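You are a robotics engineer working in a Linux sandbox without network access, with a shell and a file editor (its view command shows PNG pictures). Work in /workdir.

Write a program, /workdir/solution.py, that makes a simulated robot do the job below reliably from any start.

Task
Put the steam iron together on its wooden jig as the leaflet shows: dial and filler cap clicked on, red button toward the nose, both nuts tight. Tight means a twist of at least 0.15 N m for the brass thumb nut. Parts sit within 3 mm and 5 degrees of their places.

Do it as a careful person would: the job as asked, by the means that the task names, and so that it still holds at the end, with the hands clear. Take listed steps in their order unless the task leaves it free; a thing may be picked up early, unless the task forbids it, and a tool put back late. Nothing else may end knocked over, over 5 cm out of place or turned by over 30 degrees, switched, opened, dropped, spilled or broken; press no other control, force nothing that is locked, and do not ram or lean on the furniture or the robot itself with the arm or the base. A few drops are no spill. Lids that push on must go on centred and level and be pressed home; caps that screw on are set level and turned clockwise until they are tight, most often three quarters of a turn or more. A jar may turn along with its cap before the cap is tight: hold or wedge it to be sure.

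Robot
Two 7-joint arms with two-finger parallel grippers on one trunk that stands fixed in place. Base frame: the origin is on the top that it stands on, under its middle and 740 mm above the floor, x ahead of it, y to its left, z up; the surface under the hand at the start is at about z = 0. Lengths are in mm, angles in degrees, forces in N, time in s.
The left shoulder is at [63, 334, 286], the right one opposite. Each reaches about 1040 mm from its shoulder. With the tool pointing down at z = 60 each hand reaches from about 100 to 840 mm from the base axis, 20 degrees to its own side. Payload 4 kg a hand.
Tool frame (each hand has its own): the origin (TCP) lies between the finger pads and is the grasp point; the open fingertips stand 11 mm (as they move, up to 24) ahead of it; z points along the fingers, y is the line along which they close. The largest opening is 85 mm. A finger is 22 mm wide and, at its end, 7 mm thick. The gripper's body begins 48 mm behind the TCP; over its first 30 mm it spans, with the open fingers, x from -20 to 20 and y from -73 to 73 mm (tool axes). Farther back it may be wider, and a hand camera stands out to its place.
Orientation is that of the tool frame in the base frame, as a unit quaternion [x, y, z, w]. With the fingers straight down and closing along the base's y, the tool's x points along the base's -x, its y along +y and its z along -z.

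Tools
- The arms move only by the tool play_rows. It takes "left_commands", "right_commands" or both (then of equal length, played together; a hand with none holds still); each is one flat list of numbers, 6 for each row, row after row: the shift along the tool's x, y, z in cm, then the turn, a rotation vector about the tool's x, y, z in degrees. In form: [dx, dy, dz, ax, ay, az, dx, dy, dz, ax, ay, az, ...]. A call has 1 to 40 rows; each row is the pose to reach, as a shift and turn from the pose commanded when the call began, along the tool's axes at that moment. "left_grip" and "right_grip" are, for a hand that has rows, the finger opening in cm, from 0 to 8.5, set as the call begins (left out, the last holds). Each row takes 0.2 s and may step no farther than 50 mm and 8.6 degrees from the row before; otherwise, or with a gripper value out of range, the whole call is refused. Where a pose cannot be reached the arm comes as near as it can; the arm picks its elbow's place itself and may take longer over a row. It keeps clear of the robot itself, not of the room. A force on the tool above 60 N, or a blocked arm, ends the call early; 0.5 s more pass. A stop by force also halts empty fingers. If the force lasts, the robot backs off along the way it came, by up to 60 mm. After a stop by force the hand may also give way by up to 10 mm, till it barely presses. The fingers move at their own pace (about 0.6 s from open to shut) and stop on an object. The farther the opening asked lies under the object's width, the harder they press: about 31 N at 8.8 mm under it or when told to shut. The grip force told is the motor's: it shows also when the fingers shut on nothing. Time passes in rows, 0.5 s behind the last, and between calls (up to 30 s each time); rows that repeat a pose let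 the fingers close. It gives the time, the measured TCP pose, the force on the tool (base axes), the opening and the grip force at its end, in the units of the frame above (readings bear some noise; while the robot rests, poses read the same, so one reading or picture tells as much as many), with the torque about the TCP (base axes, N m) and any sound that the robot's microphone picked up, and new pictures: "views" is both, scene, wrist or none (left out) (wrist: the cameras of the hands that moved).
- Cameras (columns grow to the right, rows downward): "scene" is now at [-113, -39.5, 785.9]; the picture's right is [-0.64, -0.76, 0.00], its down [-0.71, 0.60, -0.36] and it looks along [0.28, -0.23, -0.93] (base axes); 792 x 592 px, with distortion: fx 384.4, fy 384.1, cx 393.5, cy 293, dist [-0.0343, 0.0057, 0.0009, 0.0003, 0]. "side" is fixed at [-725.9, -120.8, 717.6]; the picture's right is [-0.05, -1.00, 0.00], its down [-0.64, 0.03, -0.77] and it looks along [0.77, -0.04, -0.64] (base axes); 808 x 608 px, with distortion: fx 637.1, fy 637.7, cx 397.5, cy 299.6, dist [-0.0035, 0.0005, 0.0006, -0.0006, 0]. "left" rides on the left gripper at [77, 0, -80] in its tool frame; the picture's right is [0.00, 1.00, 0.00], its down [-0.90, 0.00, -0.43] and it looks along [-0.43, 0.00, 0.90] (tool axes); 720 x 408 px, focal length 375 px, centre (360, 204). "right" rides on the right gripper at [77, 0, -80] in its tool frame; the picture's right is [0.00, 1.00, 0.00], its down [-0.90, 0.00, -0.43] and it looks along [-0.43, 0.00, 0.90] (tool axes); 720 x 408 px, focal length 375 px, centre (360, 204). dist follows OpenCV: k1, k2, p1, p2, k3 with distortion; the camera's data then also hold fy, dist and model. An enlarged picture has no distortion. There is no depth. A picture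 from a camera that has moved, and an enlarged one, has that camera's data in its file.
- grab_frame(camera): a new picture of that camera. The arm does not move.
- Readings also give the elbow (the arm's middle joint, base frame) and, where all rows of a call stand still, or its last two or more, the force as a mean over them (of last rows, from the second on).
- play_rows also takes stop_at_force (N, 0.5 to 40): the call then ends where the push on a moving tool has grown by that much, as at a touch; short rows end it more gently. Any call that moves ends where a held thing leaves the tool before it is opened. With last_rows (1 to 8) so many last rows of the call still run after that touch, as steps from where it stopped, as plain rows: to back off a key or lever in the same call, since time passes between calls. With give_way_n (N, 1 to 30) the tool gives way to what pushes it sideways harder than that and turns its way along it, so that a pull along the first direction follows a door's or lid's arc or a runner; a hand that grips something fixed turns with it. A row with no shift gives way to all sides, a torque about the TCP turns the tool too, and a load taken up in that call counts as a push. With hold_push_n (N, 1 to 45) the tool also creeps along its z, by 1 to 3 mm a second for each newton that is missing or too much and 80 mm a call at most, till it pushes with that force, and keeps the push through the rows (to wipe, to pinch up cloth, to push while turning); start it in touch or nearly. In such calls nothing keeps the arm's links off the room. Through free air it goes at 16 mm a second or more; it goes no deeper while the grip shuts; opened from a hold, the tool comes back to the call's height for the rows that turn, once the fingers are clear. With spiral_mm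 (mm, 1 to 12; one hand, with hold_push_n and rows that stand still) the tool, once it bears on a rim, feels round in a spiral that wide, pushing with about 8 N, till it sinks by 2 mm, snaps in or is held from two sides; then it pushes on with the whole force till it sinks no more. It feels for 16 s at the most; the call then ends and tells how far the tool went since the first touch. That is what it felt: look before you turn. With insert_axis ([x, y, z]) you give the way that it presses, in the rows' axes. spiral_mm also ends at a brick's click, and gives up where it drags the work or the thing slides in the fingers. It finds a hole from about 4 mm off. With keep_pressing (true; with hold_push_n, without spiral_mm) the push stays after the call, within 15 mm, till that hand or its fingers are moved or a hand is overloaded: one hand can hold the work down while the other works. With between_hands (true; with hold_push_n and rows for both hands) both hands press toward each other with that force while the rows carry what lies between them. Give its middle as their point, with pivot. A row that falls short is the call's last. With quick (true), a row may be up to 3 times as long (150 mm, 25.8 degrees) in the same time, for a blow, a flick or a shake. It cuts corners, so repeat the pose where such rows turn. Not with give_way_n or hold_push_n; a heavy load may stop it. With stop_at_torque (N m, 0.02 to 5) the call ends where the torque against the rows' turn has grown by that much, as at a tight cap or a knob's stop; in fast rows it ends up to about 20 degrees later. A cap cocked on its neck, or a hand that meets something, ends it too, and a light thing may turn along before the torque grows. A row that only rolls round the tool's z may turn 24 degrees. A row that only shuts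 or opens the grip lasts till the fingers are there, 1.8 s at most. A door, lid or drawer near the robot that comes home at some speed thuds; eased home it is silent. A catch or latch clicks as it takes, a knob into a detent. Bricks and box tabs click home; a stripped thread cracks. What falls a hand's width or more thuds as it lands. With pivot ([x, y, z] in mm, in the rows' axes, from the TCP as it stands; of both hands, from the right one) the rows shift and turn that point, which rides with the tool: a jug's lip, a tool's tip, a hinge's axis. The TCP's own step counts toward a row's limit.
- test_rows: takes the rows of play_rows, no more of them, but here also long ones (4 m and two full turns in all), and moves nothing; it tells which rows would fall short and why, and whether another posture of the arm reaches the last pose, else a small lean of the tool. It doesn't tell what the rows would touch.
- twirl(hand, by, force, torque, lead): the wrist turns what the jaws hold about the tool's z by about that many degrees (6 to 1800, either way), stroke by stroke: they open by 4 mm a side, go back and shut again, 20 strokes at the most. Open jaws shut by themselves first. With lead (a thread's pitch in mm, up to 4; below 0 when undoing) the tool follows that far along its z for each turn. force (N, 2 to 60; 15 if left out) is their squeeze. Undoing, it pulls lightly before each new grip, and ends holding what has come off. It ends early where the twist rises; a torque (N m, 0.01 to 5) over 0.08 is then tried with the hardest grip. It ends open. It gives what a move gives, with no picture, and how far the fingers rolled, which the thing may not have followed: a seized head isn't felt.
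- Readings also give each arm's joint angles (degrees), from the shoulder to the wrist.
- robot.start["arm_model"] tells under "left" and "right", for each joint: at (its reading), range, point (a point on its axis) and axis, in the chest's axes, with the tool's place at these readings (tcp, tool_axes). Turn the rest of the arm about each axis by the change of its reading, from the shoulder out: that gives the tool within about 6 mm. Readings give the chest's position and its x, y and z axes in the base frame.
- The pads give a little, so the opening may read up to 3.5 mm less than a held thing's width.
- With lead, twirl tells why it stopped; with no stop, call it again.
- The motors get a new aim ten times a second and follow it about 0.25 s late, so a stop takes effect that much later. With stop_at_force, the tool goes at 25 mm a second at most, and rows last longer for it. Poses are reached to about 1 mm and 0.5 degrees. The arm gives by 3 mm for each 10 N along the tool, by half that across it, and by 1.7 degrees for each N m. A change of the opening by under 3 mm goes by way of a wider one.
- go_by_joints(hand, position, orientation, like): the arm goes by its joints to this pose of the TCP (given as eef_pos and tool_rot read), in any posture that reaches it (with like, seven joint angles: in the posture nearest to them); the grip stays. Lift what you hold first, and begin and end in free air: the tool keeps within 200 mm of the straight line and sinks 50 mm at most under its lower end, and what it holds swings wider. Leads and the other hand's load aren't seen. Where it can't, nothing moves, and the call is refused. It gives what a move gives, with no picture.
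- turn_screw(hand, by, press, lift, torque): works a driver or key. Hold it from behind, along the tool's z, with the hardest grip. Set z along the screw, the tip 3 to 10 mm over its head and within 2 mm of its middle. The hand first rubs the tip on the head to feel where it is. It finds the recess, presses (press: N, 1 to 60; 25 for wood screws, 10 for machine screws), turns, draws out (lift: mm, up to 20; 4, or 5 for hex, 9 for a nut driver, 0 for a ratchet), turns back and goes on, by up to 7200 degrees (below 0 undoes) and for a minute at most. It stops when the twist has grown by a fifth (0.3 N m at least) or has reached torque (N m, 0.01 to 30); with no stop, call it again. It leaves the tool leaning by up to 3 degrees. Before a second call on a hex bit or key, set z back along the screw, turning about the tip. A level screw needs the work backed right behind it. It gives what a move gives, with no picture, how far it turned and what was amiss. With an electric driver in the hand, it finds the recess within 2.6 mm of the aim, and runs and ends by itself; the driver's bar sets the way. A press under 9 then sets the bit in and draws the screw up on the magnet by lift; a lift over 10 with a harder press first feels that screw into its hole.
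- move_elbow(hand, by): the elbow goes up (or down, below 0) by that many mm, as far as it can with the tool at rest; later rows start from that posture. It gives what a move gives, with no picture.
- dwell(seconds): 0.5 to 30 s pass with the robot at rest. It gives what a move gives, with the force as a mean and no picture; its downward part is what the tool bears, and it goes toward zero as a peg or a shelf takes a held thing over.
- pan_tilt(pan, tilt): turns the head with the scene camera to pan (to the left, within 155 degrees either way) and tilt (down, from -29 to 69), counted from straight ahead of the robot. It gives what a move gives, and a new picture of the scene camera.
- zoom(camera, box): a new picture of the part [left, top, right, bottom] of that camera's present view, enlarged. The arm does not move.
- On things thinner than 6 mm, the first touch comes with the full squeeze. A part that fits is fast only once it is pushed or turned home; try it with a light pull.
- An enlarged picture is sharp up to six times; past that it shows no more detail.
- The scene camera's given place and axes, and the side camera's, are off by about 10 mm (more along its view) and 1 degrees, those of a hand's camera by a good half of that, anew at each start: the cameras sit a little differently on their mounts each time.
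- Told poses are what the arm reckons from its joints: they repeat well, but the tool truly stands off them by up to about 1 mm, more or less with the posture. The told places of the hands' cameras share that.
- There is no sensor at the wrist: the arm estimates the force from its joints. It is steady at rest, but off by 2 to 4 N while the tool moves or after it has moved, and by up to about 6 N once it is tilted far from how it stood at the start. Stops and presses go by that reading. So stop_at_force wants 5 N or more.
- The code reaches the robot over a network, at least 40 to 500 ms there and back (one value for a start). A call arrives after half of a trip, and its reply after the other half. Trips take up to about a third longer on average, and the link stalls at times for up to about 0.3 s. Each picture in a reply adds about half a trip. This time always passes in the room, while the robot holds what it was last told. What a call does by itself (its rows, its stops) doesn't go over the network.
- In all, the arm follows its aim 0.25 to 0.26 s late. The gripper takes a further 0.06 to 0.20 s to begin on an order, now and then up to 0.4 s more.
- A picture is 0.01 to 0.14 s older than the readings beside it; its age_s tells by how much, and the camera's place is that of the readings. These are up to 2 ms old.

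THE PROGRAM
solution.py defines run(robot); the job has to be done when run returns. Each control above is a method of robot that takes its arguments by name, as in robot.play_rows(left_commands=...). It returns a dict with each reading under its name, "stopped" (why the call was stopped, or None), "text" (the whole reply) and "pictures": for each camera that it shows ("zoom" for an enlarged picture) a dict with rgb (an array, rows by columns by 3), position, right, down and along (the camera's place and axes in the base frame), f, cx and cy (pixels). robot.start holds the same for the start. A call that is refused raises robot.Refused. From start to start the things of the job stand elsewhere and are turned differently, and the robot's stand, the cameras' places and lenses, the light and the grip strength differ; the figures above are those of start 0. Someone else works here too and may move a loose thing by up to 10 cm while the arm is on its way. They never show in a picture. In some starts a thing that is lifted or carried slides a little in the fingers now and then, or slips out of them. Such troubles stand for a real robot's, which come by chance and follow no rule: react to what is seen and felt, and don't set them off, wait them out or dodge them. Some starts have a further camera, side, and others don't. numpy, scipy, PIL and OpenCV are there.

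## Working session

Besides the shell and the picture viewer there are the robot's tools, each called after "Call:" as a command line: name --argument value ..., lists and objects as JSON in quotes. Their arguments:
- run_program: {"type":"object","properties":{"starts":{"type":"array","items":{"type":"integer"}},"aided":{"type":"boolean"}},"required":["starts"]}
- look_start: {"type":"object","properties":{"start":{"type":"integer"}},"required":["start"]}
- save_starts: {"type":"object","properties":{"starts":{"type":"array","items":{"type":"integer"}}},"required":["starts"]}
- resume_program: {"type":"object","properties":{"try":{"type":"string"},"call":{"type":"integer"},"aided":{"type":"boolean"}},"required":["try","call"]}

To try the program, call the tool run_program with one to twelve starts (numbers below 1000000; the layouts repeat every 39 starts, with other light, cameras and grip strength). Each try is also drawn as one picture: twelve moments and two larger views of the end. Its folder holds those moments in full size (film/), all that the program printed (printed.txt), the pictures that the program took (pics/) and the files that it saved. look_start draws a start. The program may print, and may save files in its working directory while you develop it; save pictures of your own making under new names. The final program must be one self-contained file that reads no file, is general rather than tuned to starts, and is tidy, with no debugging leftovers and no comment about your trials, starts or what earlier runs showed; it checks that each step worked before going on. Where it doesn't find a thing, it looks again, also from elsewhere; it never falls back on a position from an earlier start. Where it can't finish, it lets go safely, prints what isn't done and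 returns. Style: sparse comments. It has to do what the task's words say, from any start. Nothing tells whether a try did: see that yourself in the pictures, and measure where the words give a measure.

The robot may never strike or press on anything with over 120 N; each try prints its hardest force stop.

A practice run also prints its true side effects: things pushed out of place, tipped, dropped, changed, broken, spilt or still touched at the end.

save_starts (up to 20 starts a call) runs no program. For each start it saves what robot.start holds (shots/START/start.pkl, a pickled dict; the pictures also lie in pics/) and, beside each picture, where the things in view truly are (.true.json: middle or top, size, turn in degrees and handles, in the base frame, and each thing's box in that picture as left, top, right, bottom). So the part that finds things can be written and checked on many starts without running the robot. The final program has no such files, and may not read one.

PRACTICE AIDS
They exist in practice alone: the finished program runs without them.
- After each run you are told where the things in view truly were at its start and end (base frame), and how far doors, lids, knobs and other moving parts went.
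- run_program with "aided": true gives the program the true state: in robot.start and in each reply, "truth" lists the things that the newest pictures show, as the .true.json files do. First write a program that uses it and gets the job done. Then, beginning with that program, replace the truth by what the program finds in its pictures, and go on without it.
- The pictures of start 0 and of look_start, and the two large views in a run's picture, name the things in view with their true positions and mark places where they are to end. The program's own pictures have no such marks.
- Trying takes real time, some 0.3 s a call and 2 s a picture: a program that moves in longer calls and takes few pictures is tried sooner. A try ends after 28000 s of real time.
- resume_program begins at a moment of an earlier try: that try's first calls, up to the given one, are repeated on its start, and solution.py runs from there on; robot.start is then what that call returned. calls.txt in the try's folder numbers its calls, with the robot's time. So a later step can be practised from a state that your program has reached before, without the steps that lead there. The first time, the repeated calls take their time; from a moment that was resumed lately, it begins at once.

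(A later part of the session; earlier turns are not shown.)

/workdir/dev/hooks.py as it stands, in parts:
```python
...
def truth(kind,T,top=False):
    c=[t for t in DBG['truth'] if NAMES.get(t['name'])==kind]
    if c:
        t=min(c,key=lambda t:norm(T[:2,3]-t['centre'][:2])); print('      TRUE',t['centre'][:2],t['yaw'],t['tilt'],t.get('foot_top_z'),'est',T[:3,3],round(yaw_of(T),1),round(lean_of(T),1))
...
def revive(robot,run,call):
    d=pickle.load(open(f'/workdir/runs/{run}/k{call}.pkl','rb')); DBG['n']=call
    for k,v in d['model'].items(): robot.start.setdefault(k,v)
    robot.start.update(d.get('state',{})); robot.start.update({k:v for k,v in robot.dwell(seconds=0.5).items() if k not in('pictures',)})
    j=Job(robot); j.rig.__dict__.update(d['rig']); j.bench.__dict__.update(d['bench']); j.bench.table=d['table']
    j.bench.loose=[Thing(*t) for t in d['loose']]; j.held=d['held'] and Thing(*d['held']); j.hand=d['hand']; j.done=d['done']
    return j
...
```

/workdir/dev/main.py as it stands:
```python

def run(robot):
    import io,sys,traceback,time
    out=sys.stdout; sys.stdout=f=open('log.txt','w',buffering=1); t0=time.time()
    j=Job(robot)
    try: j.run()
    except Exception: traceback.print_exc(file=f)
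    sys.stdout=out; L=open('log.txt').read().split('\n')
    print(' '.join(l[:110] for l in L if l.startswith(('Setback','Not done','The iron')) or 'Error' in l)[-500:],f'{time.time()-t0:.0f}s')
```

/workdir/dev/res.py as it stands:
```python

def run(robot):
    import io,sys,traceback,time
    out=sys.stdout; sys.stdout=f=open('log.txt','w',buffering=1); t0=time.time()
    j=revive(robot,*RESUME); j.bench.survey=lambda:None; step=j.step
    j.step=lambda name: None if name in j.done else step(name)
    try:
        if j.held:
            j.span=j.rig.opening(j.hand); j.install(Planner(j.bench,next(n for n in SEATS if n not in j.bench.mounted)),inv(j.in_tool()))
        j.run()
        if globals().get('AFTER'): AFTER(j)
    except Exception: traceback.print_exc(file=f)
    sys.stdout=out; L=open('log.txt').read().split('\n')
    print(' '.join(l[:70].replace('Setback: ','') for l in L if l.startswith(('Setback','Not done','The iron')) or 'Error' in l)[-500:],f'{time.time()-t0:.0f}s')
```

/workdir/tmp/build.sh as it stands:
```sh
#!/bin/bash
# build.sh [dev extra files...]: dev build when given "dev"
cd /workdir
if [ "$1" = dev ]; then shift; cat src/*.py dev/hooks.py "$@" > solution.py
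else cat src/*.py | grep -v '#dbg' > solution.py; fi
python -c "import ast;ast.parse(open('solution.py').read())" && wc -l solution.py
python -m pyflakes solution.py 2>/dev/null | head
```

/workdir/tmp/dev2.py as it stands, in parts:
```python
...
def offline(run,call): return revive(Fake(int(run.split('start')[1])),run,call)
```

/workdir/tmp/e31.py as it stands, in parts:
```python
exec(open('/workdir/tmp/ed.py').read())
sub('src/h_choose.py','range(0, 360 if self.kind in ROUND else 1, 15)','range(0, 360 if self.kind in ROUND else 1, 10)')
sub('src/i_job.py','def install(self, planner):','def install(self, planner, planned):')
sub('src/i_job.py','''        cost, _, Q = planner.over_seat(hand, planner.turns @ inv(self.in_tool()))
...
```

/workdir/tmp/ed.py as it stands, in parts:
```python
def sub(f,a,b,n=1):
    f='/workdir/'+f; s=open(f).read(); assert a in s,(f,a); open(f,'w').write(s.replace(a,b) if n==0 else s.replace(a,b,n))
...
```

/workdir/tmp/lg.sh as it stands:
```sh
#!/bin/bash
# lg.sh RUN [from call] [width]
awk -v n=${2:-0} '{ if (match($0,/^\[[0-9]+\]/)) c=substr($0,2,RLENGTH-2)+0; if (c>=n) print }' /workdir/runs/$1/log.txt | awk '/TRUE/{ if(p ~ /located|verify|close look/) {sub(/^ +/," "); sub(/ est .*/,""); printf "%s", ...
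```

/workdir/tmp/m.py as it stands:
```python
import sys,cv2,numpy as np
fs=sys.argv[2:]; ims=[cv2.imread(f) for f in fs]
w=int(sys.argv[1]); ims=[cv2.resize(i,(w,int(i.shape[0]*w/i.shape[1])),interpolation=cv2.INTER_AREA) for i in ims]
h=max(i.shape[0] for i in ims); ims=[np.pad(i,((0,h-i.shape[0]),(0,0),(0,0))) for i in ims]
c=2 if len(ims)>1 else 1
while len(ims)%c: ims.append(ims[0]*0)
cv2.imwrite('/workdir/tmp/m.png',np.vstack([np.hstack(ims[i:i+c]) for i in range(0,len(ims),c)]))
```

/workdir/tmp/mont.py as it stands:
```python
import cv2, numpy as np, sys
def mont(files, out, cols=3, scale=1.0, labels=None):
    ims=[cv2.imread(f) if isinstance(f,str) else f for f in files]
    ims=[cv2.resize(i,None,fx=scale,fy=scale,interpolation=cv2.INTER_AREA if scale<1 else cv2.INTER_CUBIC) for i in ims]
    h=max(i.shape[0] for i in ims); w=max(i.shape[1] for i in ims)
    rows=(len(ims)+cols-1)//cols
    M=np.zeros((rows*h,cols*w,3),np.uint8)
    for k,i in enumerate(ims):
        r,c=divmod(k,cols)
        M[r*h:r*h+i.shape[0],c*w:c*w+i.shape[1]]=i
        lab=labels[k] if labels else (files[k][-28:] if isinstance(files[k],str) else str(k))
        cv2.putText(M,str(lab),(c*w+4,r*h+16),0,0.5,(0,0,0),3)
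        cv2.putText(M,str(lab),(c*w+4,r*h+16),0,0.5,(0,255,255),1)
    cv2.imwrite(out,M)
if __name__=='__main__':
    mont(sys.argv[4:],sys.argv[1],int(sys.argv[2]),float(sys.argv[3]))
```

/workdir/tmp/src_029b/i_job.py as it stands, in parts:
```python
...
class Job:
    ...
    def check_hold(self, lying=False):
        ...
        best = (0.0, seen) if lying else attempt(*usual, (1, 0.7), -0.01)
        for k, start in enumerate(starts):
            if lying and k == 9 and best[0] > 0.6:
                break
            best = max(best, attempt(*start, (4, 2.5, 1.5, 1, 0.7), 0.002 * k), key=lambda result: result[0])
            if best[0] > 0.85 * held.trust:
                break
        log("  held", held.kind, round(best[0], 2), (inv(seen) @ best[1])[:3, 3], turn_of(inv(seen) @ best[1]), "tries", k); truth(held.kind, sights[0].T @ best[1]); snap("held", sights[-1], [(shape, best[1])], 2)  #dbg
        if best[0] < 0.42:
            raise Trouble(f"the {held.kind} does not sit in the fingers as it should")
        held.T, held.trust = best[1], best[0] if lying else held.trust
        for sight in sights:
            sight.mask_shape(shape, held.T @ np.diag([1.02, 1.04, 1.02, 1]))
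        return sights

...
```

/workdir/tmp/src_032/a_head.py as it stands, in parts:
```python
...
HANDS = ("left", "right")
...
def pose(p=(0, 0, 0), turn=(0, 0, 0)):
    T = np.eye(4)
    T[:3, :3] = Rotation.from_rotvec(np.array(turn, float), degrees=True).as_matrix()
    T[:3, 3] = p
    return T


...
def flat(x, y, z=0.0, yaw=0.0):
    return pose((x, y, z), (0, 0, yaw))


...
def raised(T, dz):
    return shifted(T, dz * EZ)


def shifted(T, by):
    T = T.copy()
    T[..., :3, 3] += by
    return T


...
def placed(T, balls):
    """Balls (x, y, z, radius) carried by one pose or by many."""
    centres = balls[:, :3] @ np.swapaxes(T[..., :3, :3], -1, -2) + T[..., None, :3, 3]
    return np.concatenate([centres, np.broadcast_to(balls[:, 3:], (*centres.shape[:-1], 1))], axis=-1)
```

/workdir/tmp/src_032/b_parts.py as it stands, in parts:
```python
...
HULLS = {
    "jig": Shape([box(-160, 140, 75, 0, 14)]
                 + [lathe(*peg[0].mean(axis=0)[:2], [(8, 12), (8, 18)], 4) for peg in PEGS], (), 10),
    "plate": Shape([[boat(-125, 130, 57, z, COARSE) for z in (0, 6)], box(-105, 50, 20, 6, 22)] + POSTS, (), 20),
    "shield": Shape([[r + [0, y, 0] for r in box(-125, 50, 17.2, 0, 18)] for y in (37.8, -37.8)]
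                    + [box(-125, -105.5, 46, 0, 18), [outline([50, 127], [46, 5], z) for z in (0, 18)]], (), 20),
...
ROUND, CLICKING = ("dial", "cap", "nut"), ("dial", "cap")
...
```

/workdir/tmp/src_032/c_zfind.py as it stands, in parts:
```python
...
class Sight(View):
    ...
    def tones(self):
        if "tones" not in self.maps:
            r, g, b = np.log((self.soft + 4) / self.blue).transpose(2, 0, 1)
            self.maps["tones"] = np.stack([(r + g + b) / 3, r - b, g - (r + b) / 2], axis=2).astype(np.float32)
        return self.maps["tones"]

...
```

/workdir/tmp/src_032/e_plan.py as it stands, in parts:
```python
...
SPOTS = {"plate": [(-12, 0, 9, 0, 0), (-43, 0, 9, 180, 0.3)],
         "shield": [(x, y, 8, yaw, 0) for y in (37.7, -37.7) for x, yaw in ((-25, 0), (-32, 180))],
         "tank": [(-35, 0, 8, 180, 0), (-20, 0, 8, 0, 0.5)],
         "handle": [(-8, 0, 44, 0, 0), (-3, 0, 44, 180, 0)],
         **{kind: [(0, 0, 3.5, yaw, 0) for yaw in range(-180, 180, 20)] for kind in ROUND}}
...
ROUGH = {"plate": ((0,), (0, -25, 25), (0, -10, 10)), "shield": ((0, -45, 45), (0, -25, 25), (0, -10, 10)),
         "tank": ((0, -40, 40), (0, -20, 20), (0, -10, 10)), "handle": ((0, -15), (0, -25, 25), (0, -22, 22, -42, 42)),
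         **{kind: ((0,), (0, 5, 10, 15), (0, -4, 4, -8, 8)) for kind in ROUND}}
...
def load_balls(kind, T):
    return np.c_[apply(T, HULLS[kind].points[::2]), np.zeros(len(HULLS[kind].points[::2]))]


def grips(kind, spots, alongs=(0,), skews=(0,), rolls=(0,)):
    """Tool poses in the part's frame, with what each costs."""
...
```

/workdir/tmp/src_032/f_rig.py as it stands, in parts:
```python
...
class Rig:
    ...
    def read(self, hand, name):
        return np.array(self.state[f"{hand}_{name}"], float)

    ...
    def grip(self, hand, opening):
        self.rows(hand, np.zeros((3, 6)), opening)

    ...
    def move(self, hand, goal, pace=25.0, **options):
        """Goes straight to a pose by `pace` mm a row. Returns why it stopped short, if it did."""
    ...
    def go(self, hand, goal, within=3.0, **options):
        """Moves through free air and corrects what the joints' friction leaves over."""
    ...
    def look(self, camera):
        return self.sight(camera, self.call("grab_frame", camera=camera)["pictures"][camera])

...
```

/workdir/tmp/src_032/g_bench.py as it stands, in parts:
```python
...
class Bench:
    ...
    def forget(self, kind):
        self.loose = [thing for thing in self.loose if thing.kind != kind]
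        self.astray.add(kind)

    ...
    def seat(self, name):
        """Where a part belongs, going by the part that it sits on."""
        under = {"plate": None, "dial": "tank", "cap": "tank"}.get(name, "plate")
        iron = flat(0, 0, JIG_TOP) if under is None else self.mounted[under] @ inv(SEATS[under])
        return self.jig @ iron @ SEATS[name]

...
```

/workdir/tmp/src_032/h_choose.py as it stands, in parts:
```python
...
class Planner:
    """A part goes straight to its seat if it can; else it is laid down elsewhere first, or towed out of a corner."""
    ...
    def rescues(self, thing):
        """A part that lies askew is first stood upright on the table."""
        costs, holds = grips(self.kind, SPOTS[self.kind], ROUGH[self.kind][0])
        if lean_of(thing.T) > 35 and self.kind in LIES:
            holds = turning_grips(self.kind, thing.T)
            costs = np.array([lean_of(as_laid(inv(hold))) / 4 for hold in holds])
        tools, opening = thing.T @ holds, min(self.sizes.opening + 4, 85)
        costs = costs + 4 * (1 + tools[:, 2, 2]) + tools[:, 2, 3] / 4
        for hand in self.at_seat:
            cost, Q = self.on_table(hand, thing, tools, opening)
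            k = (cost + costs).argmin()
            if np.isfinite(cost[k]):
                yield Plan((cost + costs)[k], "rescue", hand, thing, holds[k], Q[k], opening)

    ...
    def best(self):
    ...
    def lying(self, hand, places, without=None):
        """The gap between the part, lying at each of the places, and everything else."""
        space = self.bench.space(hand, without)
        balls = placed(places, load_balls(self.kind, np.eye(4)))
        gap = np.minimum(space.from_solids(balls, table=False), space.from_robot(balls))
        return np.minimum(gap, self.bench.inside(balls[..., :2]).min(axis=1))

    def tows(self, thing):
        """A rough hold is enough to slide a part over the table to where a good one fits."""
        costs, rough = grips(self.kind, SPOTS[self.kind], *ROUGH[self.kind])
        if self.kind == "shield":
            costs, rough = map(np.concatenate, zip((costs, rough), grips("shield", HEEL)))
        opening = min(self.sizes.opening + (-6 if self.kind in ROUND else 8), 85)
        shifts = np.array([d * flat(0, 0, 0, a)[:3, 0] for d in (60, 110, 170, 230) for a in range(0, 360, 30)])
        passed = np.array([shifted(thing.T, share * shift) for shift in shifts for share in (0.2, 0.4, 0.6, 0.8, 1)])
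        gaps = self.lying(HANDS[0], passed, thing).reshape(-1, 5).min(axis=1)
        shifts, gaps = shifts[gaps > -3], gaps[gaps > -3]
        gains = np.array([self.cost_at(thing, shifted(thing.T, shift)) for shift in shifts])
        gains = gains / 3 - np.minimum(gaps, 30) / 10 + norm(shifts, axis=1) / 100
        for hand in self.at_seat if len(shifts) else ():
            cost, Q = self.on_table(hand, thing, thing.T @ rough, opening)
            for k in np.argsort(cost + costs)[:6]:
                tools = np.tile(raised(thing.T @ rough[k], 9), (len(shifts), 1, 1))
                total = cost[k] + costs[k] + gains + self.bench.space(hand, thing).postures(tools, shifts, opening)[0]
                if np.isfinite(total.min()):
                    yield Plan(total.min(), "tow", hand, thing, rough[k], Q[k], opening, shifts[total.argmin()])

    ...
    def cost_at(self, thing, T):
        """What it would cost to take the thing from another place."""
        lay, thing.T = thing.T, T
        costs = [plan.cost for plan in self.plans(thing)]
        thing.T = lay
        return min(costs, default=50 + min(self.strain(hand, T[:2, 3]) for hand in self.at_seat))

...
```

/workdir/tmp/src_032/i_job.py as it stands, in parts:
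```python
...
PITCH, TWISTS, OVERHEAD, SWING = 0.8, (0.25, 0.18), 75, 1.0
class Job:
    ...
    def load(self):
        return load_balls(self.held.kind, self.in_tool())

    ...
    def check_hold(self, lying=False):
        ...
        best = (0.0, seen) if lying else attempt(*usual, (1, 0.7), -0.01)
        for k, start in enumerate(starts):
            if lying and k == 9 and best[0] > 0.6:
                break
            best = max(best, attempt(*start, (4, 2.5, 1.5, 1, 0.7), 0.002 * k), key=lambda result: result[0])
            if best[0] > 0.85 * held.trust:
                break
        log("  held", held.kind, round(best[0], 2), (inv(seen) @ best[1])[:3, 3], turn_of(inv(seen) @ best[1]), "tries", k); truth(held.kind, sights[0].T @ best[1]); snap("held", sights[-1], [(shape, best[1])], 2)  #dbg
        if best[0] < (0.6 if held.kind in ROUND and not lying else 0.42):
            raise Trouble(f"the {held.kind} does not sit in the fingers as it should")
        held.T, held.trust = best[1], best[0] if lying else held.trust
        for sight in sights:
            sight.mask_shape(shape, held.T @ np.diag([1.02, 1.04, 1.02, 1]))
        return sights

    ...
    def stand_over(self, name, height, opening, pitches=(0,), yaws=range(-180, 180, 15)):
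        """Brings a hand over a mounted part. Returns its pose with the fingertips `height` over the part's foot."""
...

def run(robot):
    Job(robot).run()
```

```bash
cd /workdir; n=$(grep "KEEP handle" runs/033_start111/log.txt | tr -d '[]' | cut -d' ' -f1); tmp/lg.sh 033_start111 $n 170 | head -70
```

```text
[298] verify cap 0.94 [-0.11 -0.22 -1.21] 0.09 0.34 TRUE [682.0, -42.0] -56.0 0 [64.0, 80.0]
[298] plan handle tow left 26.2 [28. 58. -1. 49. 32. 39. 43.] [-95.26  55.     0.  ]
[304]   traced (array([911.94,  25.87]), 93)
[304] plan handle tow left 16.7 [29. 60. -0. 46. 33. 41. 40.] [-147.22   85.      0.  ]
[307]   close look [ 0.29 -0.14] 0.78 TRUE [914.0, 24.0] 93.0 0 [0.0, 66.0]
[316]   traced None
[320] plan handle lay left 17.0 
[325]   traced None
[325] plan handle seat right 8.0 
[332]   traced None
[332] plan handle seat right 7.9 
[335]   close look [ 0.68 -6.61] 0.41 TRUE [768.0, 108.0] 96.0 20 [-2.0, 76.0]
[337]   traced None
[337] plan handle seat right 8.0 
[340]   close look [ 1.55 -6.47] 0.43 TRUE [768.0, 108.0] 96.0 20 [-2.0, 76.0]
[355]   located handle [756.06 108.19   5.92] 96 17 0.82 2365 TRUE [768.0, 108.0] 96.0 20 [-2.0, 76.0]
Setback: the handle is out of reach.
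[360] plan handle lay left 16.9 
[364]   traced None
[364] plan handle seat right 8.7 
[370]   traced None
[370] plan handle seat right 8.0 
[373]   close look [ 2.67 -6.51] 0.39 TRUE [768.0, 108.0] 96.0 20 [-2.0, 76.0]
[375]   traced None
[375] plan handle seat right 7.8 
[378]   close look [ 1.37 -6.69] 0.41 TRUE [768.0, 108.0] 96.0 20 [-2.0, 76.0]
[393]   located handle [756.24 108.3    5.79] 96 17 0.83 2361 TRUE [768.0, 108.0] 96.0 20 [-2.0, 76.0]
Setback: the handle is out of reach.
[398] plan handle lay left 17.2 
[402]   traced None
[402] plan handle seat right 16.0 
[408]   traced None
[408] plan handle seat right 15.9 
[411]   close look [ 0.65 -6.18] 0.39 TRUE [768.0, 108.0] 96.0 20 [-2.0, 76.0]
[413]   traced None
[413] plan handle seat right 16.3 
[416]   close look [ 1.55 -7.37] 0.46 TRUE [768.0, 108.0] 96.0 20 [-2.0, 76.0]
[431]   located handle [756.19 108.42   5.79] 96 17 0.83 2366 TRUE [768.0, 108.0] 96.0 20 [-2.0, 76.0]
Setback: the handle is out of reach.
[436] plan handle lay left 17.2 
[440]   traced None
[440] plan handle seat right 24.0 
[446]   traced None
[446] plan handle lay left 23.0 
[452]   traced None
[452] plan handle lay left 18.0 
[455]   traced None
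[455] plan handle seat right 28.6 
[461]   traced None
[461] plan handle seat right 28.6 
[464]   close look [ 2.39 -1.54] 0.46 TRUE [768.0, 108.0] 96.0 20 [-2.0, 76.0]
[466]   traced None
[466] plan handle seat right 24.4 
[469]   close look [ 0.86 -6.46] 0.42 TRUE [768.0, 108.0] 96.0 20 [-2.0, 76.0]
[484]   located handle [756.31 108.38   5.72] 96 17 0.83 2362 TRUE [768.0, 108.0] 96.0 20 [-2.0, 76.0]
Setback: the handle is out of reach.
[489] plan handle lay left 17.1 
[493]   traced None
[493] plan handle seat right 32.0 
[499]   traced None
[499] plan handle lay left 23.0 
[505]   traced None
[505] plan handle lay left 18.0 
[508]   traced None
[508] plan handle seat right 36.6 
[514]   traced None
[514] plan handle lay left 26.8 
[520]   traced None
[520] plan handle lay left 19.0 
```

```bash
cd /workdir && grep -n "heard\|verify cap\|verify dial" -A1 runs/033_start117/log.txt | grep -v "^--" | sed 's/ > play_rows.*heard/ heard/' | cut -c1-150 | head -20; echo; grep -B6 -A1 "Setback" runs/033_start108/log.txt | cut -c1-170
```

```text
134:[220]  heard: snap / row 12: FORCE; 
135-[223]   inspect 0.88 1008 [-0.21 -0.   -0.4   0.02  0.03 -0.02] sh[ 0.23  0.09 -0.06] ta[-0.18 -0.1   0.05] di[ 0.19 -0.11  1.58 -0.12  0.7  -0.07
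137:[223] verify dial 0.93 [0.37 0.01 1.57] 0.71 -0.12
138-      TRUE [21.0, -136.0] 119.0 0 [64.0, 80.0] est [  20.52 -135.31   66.53] -134.8 0.6
165:[261]  heard: snap
166-[263]   inspect 0.86 1102 [-0.1  -0.11 -0.7  -0.03  0.16  0.02] sh[0.17 0.1  0.04] ta[0.22 0.07 0.08] di[ 0.52  0.02 -0.  ] ca[-0.44 -0.02 -1.5   
168:[263] verify cap 0.95 [-0.66 -0.18 -1.52] 0.45 -0.08
169-      TRUE [-50.0, -208.0] 164.0 0 [66.0, 82.0] est [ -48.99 -205.76   63.68] -134.5 0.7

      TRUE [582.0, -43.0] 78.0 1 [82.0, 98.0] est [579.99 -43.58  82.42] 0.6 0.4
[231]   inspect 0.86 801 [-0.34  0.19  0.14 -0.05 -0.01  0.  ] sh[-0.08  0.13  0.02] ta[-0.   -0.09  0.08]
[231]   studs 0.73 [-0.28  0.95  0.67] [0.08 0.02 0.08]
[231]   line up 0.82 0.46
[234]   held dial 0.48 [ 0.26 -0.1  -0.23] [-0.01 -0.04  0.  ] tries 54
      TRUE [583.0, -42.0] 77.0 1 [65.0, 82.0] est [581.37 -42.75  65.87] 0.1 0.2
Setback: the dial does not sit in the fingers as it should.
[235] lay down [ 345.1  -142.15] 0
--
      TRUE [583.0, -42.0] 72.0 1 [82.0, 98.0] est [580.65 -42.65  82.54] 0.6 0.4
[272]   inspect 0.84 806 [ 0.1   0.06  0.13 -0.07 -0.02  0.01] sh[-0.06  0.    0.01] ta[-0.03  0.02  0.01]
[272]   studs 0.62 [-0.41  0.92  0.65] [0.08 0.03 0.09]
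[272]   line up 0.39 0.4
[275]   held dial 0.46 [ 0.16 -0.03 -0.08] [-0.   -0.19 -0.  ] tries 54
      TRUE [582.0, -42.0] 71.0 1 [65.0, 82.0] est [580.23 -43.11  65.92] 0.1 0.2
Setback: the dial does not sit in the fingers as it should.
[276] lay down [ 345.1  -142.15] 0
```

```bash
cd /workdir && cat tmp/dev2.py; ls runs/033_start111 | grep "^k\|^L" | tr '\n' ' '; awk '{ if (match($0,/^\[[0-9]+\]/)) c=substr($0,2,RLENGTH-2)+0; if (c>=245 && c<=266) print }' runs/033_start117/log.txt | cut -c1-200; python tmp/m.py 640 runs/033_start111/d355_loc0.jpg runs/033_start111/d355_loc1.jpg runs/033_start111/d355_loc2.jpg runs/033_start111/d340_close.jpg
```

```text
import pickle,sys,json,os,glob,time
sys.path.insert(0,'/workdir/tmp')
from mont import mont
for f in sorted(glob.glob("/workdir/src/*.py"))+["/workdir/dev/hooks.py"]: exec(compile(open(f).read(),f,'exec'))
np.set_printoptions(precision=2,suppress=True,linewidth=170)
def draw(view,shape,T,img=None,col=(255,0,255),s=1):
    if img is None: img=cv2.resize(view.rgb[...,::-1],None,fx=s,fy=s,interpolation=cv2.INTER_CUBIC)
    i=shape.seen_from(inv(T)[:3,3]); P=apply(T,shape.points[i]); ok=view.in_sight(P)
    for u in (view.pixels(P[ok])+.5)*s-.5: cv2.circle(img,(int(u[0]*16),int(u[1]*16)),12,col,-1,cv2.LINE_AA,4)
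    return img
def truths(i):
    T={}
    for f in glob.glob(f'/workdir/shots/{i}/pics/*.true.json'):
        for t in json.load(open(f))['things']: T[(t['name'],tuple(t['centre']))]=t
    return list(T.values())
def start(i): return pickle.load(open(f'/workdir/shots/{i}/start.pkl','rb'))
def load(base):
    base=base.replace('.png','')
    c=json.load(open(base+'.json')); c={k:(np.array(v) if isinstance(v,list) else v) for k,v in c.items()}
    c['rgb']=cv2.imread(base+'.png')[...,::-1]; return c
NAMES={'sole plate':'plate','cream heat shield':'shield','green water tank':'tank','grey handle':'handle','black heat dial':'dial','yellow filler cap':'cap','brass thumb nut':'nut','leaflet':'leaflet'}
def layout(i):
    s=start(i); tr=truths(i)
    arms={h:Arm(s['arm_model'][h],np.array(s['chest position'])) for h in HANDS}
    things=[(NAMES[t['name']],flat(*t['centre'][:2],0,t['yaw'])) for t in tr]
    return s,arms,things
def room(i):
    J,_=pickle.load(open('/workdir/tmp/jigs.pkl','rb'))[i]
    s,arms,things=layout(i)
    walls=[]
    for n,d in ((-J[:3,1],480),(-J[:3,0],690)):
        off=n@J[:3,3]-d+30
        off=min(off,min(n@a.shoulder for a in arms.values())-75)
        walls.append((n,off))
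    return s,arms,things,J,walls
def wsight(png,opening=85,lens=np.eye(4),blue=None):
    s=Sight(load(png) if isinstance(png,str) else png,blue); s.camera='left'; s.T=s.told@lens
    s.mask_shape(fingers(opening),inv(MOUNT@lens)); s.balance(); return s
def fit6(s,shape,T0,reaches=(12,8,5,3,2,1.5),spread=[10,10,10,3,3,3]):
    st=inv(s.T)@T0
    x,sh,n,se=fit([(s,shape,lambda x:st@pose(x[:3],x[3:]))],np.zeros(6),spread,reaches)
    return st@pose(x[:3],x[3:]),sh,n,se
def pic(run,call):
    calls=[int(l.split()[0]) for l in open(f'/workdir/runs/{run}/calls.txt') if l.split()[-1] in('grab_frame','zoom','pan_tilt')]
    fs=sorted((f for f in glob.glob(f'/workdir/runs/{run}/pics/*.png') if not os.path.basename(f).startswith('000')),key=lambda f:int(os.path.basename(f).split('_')[0]))
    return fs[calls.index(call)]
def bundle(build,p0,items,prior=1.0,reaches=(1.5,1,.8,.6,.6)):
    """items: [sight,T from camera]; refines shape parameters and poses"""
    p=np.array(p0,float); counts=build(p,None).counts; n=len(p)
    for reach in reaches:
        sh=build(p,counts); ds=[build(p+1e-3*e,counts) for e in np.eye(n)]
        rows=[];R=[];W=[];L=[]
        for k,(s,T) in enumerate(items):
            px=np.clip(reach*s.f/np.median(apply(T,sh.points)[:,2]),2,45)
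            i,nr,uv,w=s.edges(sh,T,px)
            res=lambda S,T:((s.pixels(apply(T,S.points[i]))-uv)*nr).sum(1)
            r=res(sh,T); J=np.zeros((len(r),n+6*len(items)))
            for j in range(n): J[:,j]=(res(ds[j],T)-r)/1e-3
            for j in range(6): J[:,n+6*k+j]=(res(sh,T@nudge(1e-3*np.eye(6)[j]))-r)/1e-3
            rows.append(J);R.append(r);W.append(w);L.append(np.full(len(r),px))
        J,r,w0,L=map(np.concatenate,(rows,R,W,L)); mv=np.zeros(J.shape[1])
        P=np.r_[np.broadcast_to(prior,n)**-2.,np.tile([.1,.1,.1,4,1,.1],len(items))]
        for width in(1.2,.9,.7,.6,.6):
            w=w0*np.maximum(0,1-((r+J@mv)/(width*L))**2)**2
            H=J.T@(J*w[:,None])+np.diag(P); mv=-np.linalg.solve(H,J.T@(w*r)+P*np.r_[p-p0,np.zeros(6*len(items))])
        p=p+mv[:n]
        for k,it in enumerate(items): it[1]=it[1]@nudge(mv[n+6*k:n+6*k+6])
    print('rms',np.sqrt((w*(r+J@mv)**2).sum()/w.sum()),'se',np.sqrt(np.diag(inv(H)))[:n])
    return p,build(p,None)
def snapped(run,call,name):
    d=pickle.load(open(f'/workdir/runs/{run}/d{call:03d}_{name}.pkl','rb'))
    if name=='insp0':
        k=call
        while True:
            k-=1
            try:
                f=pic(run,k); break
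            except ValueError: pass
    else: f=pic(run,call)
    s=Sight(load(f)); s.T=d['T']; s.camera='left'
    s.depth=np.where(cv2.imdecode(d['mask'],0)>0,FAR,0).astype(np.float32)
    assert abs(s.f-d['f'])<1
    return s,d['items']
class Fake:
    class Refused(Exception): pass
    def __init__(s,i): s.start=start(i%39)
    def dwell(s,**k): return {}
def offline(run,call): return revive(Fake(int(run.split('start')[1])),run,call)
L0355_handle.pkl L0393_handle.pkl L0431_handle.pkl L0484_handle.pkl L0598_handle.pkl L0712_handle.pkl L0795_handle.pkl L0848_handle.pkl k106.pkl k163.pkl k172.pkl k196.pkl k218.pkl k247.pkl k261.pkl k281.pkl k298.pkl k75.pkl k98.pkl [251]   held cap 0.98 [-0.04 -0.11  2.82] [ 0.2  -0.03 -0.  ] tries 0
      TRUE [-50.0, -207.0] 164.0 1 [82.0, 99.0] est [ -50.89 -206.26   83.5 ] -24.8 0.4
[251]   inspect 0.84 773 [ 0.34 -0.18  0.45 -0.06  0.07 -0.05] sh[-0.05 -0.04  0.12] ta[-0.17 -0.03  0.14] di[0. 0. 0.]
[251]   studs 1.0 [ 0.05 -0.   -0.52] [0.39 0.4  0.05]
[251]   line up 2.22 0.36
[256]   held cap 0.99 [-0.01 -0.03  0.05] [ 0.08 -0.01 -0.  ] tries 0
      TRUE [-49.0, -207.0] 164.0 1 [80.0, 97.0] est [ -49.3  -206.19   81.18] -24.7 0.4
[256]   inspect 0.88 725 [ 0.07 -0.05  0.09 -0.07  0.06 -0.05] sh[-0.06  0.02 -0.02] ta[-0.06 -0.04  0.04] di[0. 0. 0.]
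[256]   studs 1.0 [ 0.06 -0.   -0.55] [0.39 0.4  0.05]
[256]   line up 0.35 0.37
[259]   held cap 0.96 [-0.02 -0.05  0.04] [-0.17  0.03 -0.  ] tries 0
      TRUE [-49.0, -207.0] 164.0 1 [66.0, 83.0] est [ -49.79 -206.04   67.02] -24.2 0.6
[259]   stage 2 0.0 [ 0.33 -0.37  1.83] [ -0.34  -0.23 110.32] [-1.9 -0.9  2.2]
[260]  > play_rows {'stop_at_force': 13} t 450.9 [ -48.3 -205.9   89.3] F [-1.2 -0.5  4.8] w 23.7 37.5 | row 19: FORCE;  |  / row 19: FORCE; 
[261]  > play_rows {'left_grip': 3.8} t 452.4 [ -49.3 -206.3   88.1] F [-1.1 -0.7  2.2] w 38.4 0.1 | None |  / heard: snap
[263]   inspect 0.86 1102 [-0.1  -0.11 -0.7  -0.03  0.16  0.02] sh[0.17 0.1  0.04] ta[0.22 0.07 0.08] di[ 0.52  0.02 -0.  ] ca[-0.44 -0.02 -1.5   0.42  0.16 -0.01]
[263]   studs 0.98 [-0.12 -0.02 -0.54] [0.23 0.11 0.06]
[263] verify cap 0.95 [-0.66 -0.18 -1.52] 0.45 -0.08
      TRUE [-50.0, -208.0] 164.0 0 [66.0, 82.0] est [ -48.99 -205.76   63.68] -134.5 0.7
[263] KEEP handle
[263] plan handle seat left 4.5 [ 96.  59. -17.  34.  15.  77.  -2.] None
```

View /workdir/tmp/m.png

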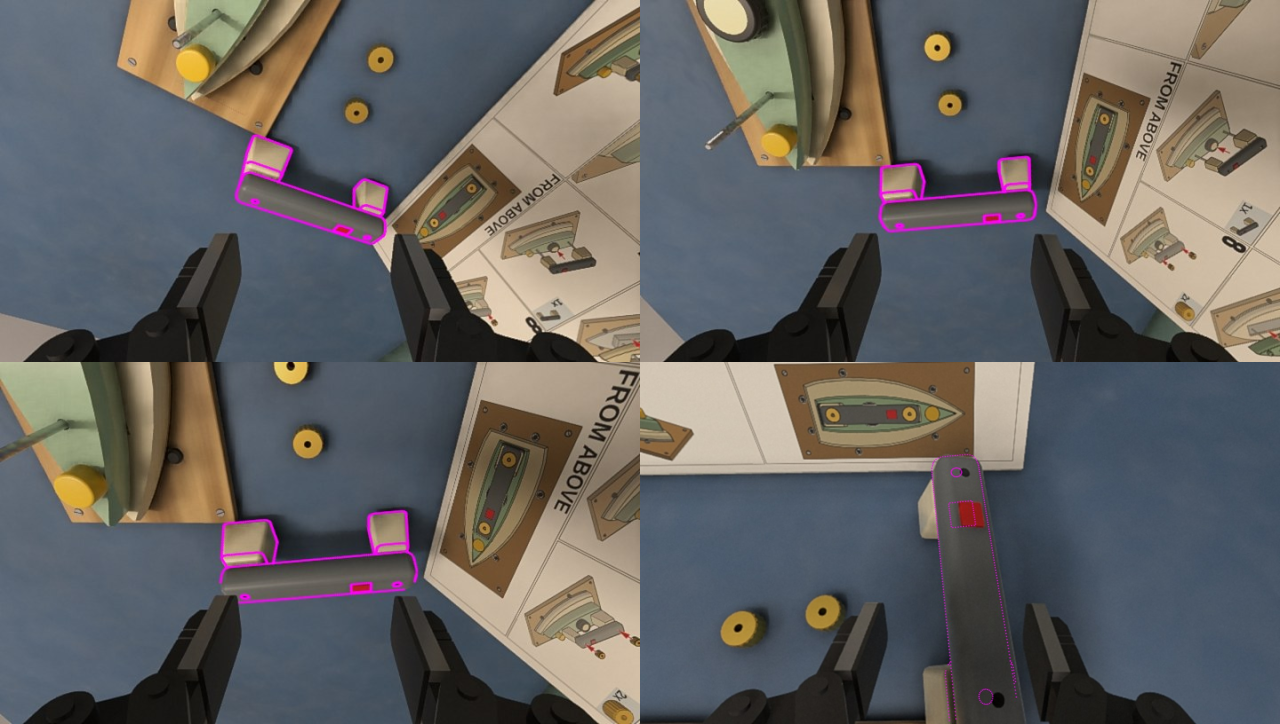

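```bash
cd /workdir && python - <<'EOF'
exec(open('tmp/ed.py').read())
sub('src/i_job.py','        if best[0] < (0.6 if held.kind in ROUND and not lying else 0.42):\n','        if best[0] < 0.42:\n')
H='src/h_choose.py'
sub(H,'''        costs, holds = grips(self.kind, SPOTS[self.kind], ROUGH[self.kind][0])
''','''        alongs, _, rolls = ROUGH[self.kind]
        costs, holds = grips(self.kind, SPOTS[self.kind], alongs, rolls=rolls)
        costs += 60 * np.abs(holds[:, 2, 1])
''')
sub(H,'''        balls = placed(places, load_balls(self.kind, np.eye(4)))
''','''        balls = placed(places, np.pad(HULLS[self.kind].points, ((0, 0), (0, 1))))
''')
sub(H,'''        gaps = self.lying(HANDS[0], passed, thing).reshape(-1, 5).min(axis=1)
        shifts, gaps = shifts[gaps > -3], gaps[gaps > -3]
        gains = np.array([self.cost_at(thing, shifted(thing.T, shift)) for shift in shifts])
        gains = gains / 3 - np.minimum(gaps, 30) / 10 + norm(shifts, axis=1) / 100
''','''        gaps = (self.lying(HANDS[0], passed, thing).reshape(-1, 5) - [0, 0, 0, 3, 8]).min(axis=1)
        shifts, gaps = shifts[gaps > -3], gaps[gaps > -3]
        gains = np.array([self.cost_at(thing, shifted(thing.T, shift)) for shift in shifts])
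        gains = gains / 3 - np.minimum(gaps, 30) / 10 + 6 * (gaps < 4) + norm(shifts, axis=1) / 100
''')
open('dev/press.py','w').write('''
def run(robot):
    j=revive(robot,'033_start117',263); rig=j.rig
    rig.look(j.hand); truth('cap',j.bench.seat('cap'))
    top=j.stand_over('cap',16,0,(0,10,-10,20,-20)); rig.grip(j.hand,0); rig.go(j.hand,raised(top,10),1.0,stop_at_force=12)
    rig.move(j.hand,raised(top,-15),1,stop_at_force=24); rig.go(j.hand,raised(top,OVERHEAD),pace=15); rig.grip(j.hand,60)
    rig.look(j.hand); truth('cap',j.bench.seat('cap'))
''')
EOF
cat > tmp/t.py <<'EOF'
exec(open('/workdir/tmp/dev2.py').read())
j=offline('033_start111',298); b=j.bench
print({k:len(h.points) for k,h in HULLS.items()})
t0=time.time(); P=Planner(b,'handle'); p=P.best(); print(p.purpose,p.hand,round(p.cost,1),p.shift,round(time.time()-t0,1))
th=p.thing; print('end gap',P.lying('left',shifted(th.T,p.shift)[None],th), 'old',P.lying('left',shifted(th.T,[-147.2,85,0])[None],th))
for lean in (17,-17):
  th.T=flat(756,108,5.9,96)@pose(turn=(lean,0,0)); print(th.T[:3,2])
  t0=time.time(); print([(q.hand,round(q.cost,1),(th.T@q.grip)[:3,2].round(2)) for q in P.rescues(th)],round(time.time()-t0,1))
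EOF
python tmp/t.py; tmp/build.sh dev dev/press.py
```

```text
{'jig': 256, 'plate': 180, 'shield': 156, 'tank': 88, 'handle': 88, 'dial': 24, 'cap': 24, 'nut': 24, 'leaflet': 162}
tow left 26.2 [-95.26  55.     0.  ] 3.2
end gap [44.12] old [-3.75]
[0.29 0.03 0.96]
[('left', np.float64(47.4), array([ 0.11, -0.18, -0.98])), ('right', np.float64(45.0), array([ 0.1,  0.7, -0.7]))] 0.3
[-0.29 -0.03  0.96]
[('left', np.float64(19.0), array([ 0.29,  0.03, -0.96])), ('right', np.float64(19.5), array([ 0.28,  0.13, -0.95]))] 0.5
2238 solution.py
```

Call:
resume_program --try "033_start117" --call 263 --aided true

```text
start 117: the program ran to its end; ended at 476 s after 12 calls; force stops 0; side effects: none; picture: runs/034_start117/film.png
truly, at the start (base frame, mm): sole plate middle [201.0, 117.0, 67.0], turned -127.0 degrees; cream heat shield middle [-256.0, -225.0, 9.0], turned -117.0 degrees; green water tank middle [364.0, -66.0, 19.0], turned -140.0 degrees; grey handle middle [-79.0, -405.0, 33.0], turned 76.0 degrees; black heat dial middle [220.0, -70.0, 8.0], turned 144.0 degrees; yellow filler cap middle [195.0, -203.0, 8.0], turned -171.0 degrees; brass thumb nut middle [139.0, -318.0, 7.0], turned 46.0 degrees; brass thumb nut middle [136.0, -251.0, 7.0], turned 11.0 degrees; leaflet middle [202.0, -446.0, 133.0], turned -135.0 degrees
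truly, at the end (base frame, mm): sole plate middle [1.0, -156.0, 79.0], turned -135.0 degrees; cream heat shield middle [0.0, -156.0, 27.0], turned -135.0 degrees; green water tank middle [1.0, -156.0, 55.0], turned -134.0 degrees; grey handle middle [-79.0, -405.0, 33.0], turned 76.0 degrees; black heat dial middle [20.0, -137.0, 72.0], turned 120.0 degrees; yellow filler cap middle [-50.0, -209.0, 74.0], turned 164.0 degrees; brass thumb nut middle [139.0, -318.0, 7.0], turned 46.0 degrees; brass thumb nut middle [136.0, -251.0, 7.0], turned 11.0 degrees; leaflet middle [202.0, -446.0, 133.0], turned -135.0 degrees
      TRUE [-50.0, -208.0] 164.0 0 [66.0, 82.0] est [ -49.33 -206.35   65.2 ] -134.5 0.4
[268]   inspect 0.88 1002 [-0.33  0.31  0.28 -0.    0.11 -0.03] sh[ 0.1   0.08 -0.03] ta[0.26 0.   0.05] di[0.28 0.05 0.  ] ca[-0.06 -0.05  0.  ]
[268]   studs 0.98 [-0.13 -0.   -0.53] [0.2  0.4  0.05]
[271]  > play_rows {'stop_at_force': 24} t 472.0 [ -49.2 -205.3  105.5] F [-1.1 -0.7  3.9] w 0.0 27.9 | row 24: FORCE;  |  / row 24: FORCE; 
      TRUE [-50.0, -209.0] 164.0 0 [66.0, 82.0] est [ -49.47 -206.58   65.21] -134.4 0.4
```

```bash
cd /workdir && cat > dev/cfg.py <<'EOF'
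RESUME=('033_start111',298)
_revive=revive
def revive(*a):
    j=_revive(*a); j.bench.forget('handle'); j.tighten=lambda n:None; j.done+=['nut 1','nut 2']; j.square=lambda:None
    L=pickle.load(open('/workdir/runs/033_start111/L0355_handle.pkl','rb')); j.bench.tones['handle']=L['tones']
    return j
EOF
tmp/build.sh dev dev/cfg.py dev/res.py; awk '$1>=310 && $1<=320' runs/033_start111/calls.txt | tr '\n' ';'
```

```text
2251 solution.py
310 547.1 s play_rows;311 548.2 s dwell;312 556.1 s play_rows;313 558.2 s play_rows;314 560.8 s play_rows;315 561.9 s play_rows;316 562.0 s grab_frame;317 567.3 s go_by_joints;318 570.4 s go_by_joints;319 571.9 s pan_tilt;320 573.8 s pan_tilt;
```

Call:
resume_program --try "033_start111" --call 316 --aided true

```text
start 111: the program ran to its end; ended at 809 s after 118 calls; force stops 0; side effects: none; picture: runs/035_start111/film.png
truly, at the start (base frame, mm): sole plate middle [278.0, -171.0, 67.0], turned 14.0 degrees; cream heat shield middle [892.0, -187.0, 9.0], turned 167.0 degrees; green water tank middle [464.0, 131.0, 19.0], turned -8.0 degrees; grey handle middle [914.0, 24.0, 33.0], turned 93.0 degrees; black heat dial middle [283.0, 190.0, 8.0], turned 111.0 degrees; yellow filler cap middle [737.0, 165.0, 8.0], turned -136.0 degrees; brass thumb nut middle [676.0, 101.0, 7.0], turned 103.0 degrees; brass thumb nut middle [622.0, 91.0, 7.0], turned 0.0 degrees; leaflet middle [611.0, 315.0, 133.0], turned 0.0 degrees
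truly, at the end (base frame, mm): sole plate middle [610.0, -41.0, 79.0], turned 0.0 degrees; cream heat shield middle [610.0, -41.0, 27.0], turned 0.0 degrees; green water tank middle [610.0, -42.0, 55.0], turned -1.0 degrees; grey handle middle [581.0, -41.0, 97.0], turned -1.0 degrees; black heat dial middle [583.0, -41.0, 72.0], turned 90.0 degrees; yellow filler cap middle [683.0, -42.0, 72.0], turned -56.0 degrees; brass thumb nut middle [676.0, 101.0, 7.0], turned 103.0 degrees; brass thumb nut middle [622.0, 91.0, 7.0], turned 0.0 degrees; leaflet middle [611.0, 315.0, 133.0], turned 0.0 degrees
The iron is put together. 261s
```

```bash
cd /workdir; tmp/lg.sh 035_start111 0 170 | head -40; echo; for s in 100 114 115 118 113 120; do echo "== $s"; grep -h "Setback\|located\|lay down\|purpose\|rescue" runs/033_start$s/log.txt | cut -c1-120 | head -14; done
```

```text
[302] plan handle lay left 16.9 
[307]   traced None
[307] plan handle seat right 8.0 
[314]   traced None
[314] plan handle seat right 7.9 
[317]   close look [ 0.5  -6.39] 0.39 TRUE [768.0, 108.0] 96.0 20 [-2.0, 76.0]
[319]   traced None
[319] plan handle seat right 8.9 
[322]   close look [ 1.35 -7.19] 0.45 TRUE [768.0, 108.0] 96.0 20 [-2.0, 76.0]
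[337]   located handle [756.17 108.31   5.93] 96 17 0.82 2365 TRUE [768.0, 108.0] 96.0 20 [-2.0, 76.0]
[337] plan handle rescue right 47.6 
[344] plan handle rescue right 47.6 
[347]   close look [0.2  1.09] 0.85 TRUE [768.0, 108.0] 96.0 20 [-2.0, 76.0]
[354] lay down [256.17  39.26] 166
[363] plan handle seat left 0.8 
[367]   traced (array([258.35,  53.76]), 150)
[367] plan handle seat left 1.0 
[370]   traced (array([258.43,  53.96]), 150)
[370] plan handle seat left 0.5 
[373]   close look [-0.6  -0.22] 0.98 TRUE [262.0, 53.0] 150.0 0 [0.0, 66.0]
[414] verify handle 0.86 [-0.05 -0.27 -1.54] 0.03 -0.29 TRUE [581.0, -41.0] -1.0 0 [64.0, 130.0]
The iron is put together.

== 100
Setback: the right arm was stopped: stopped in row 8 (right hand): the held thing left the tool; the commanded pose is n
Setback: the left arm was stopped: stopped in row 1 (left hand): the held thing left the tool; the commanded pose is now
Setback: the left arm was stopped: stopped in row 2 (left hand): the held thing left the tool; the commanded pose is now
== 114
Setback: the right arm was stopped: stopped in row 8 (right hand): the held thing left the tool; the commanded pose is n
[153]   located shield [ 426.82 -137.36   13.31] 28 6 0.86 1864
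[153] plan shield rescue right 11.3 [ 20.  18.   4. 114.  -9.  45.  18.] None
[157] plan shield rescue right 10.0 [ 20.  18.   4. 114.  -9.  45.  18.] None
[166] lay down [ 515.81 -275.05] 0
Setback: the handle has left the fingers.
Setback: the left arm was stopped: stopped in row 7 (left hand): the held thing left the tool; the commanded pose is now
== 115
Setback: the right arm was stopped: stopped in row 8 (right hand): the held thing left the tool; the commanded pose is n
[283]   located handle [462.56 -29.5   18.71] 90 91 0.72 1942
[283] plan handle rescue right 10.5 [ 63.  20.   7. 132.  78.  30.  54.] None
[288] plan handle rescue right 9.9 [ 63.  20.   7. 132.  78.  30.  54.] None
[297] lay down [ 386.24 -147.18] 60
== 118
[116] lay down [ 660.07 -274.37] 180
Setback: the right arm was stopped: stopped in row 8 (right hand): the held thing left the tool; the commanded pose is n
[330] lay down [ 300.07 -139.37] 30
== 113
Setback: the tank has left the fingers.
== 120
Setback: the nut has left the fingers.
```

```bash
cd /workdir && cp -r src tmp/src_036 && tmp/build.sh dev dev/main.py
```

```text
2240 solution.py
```

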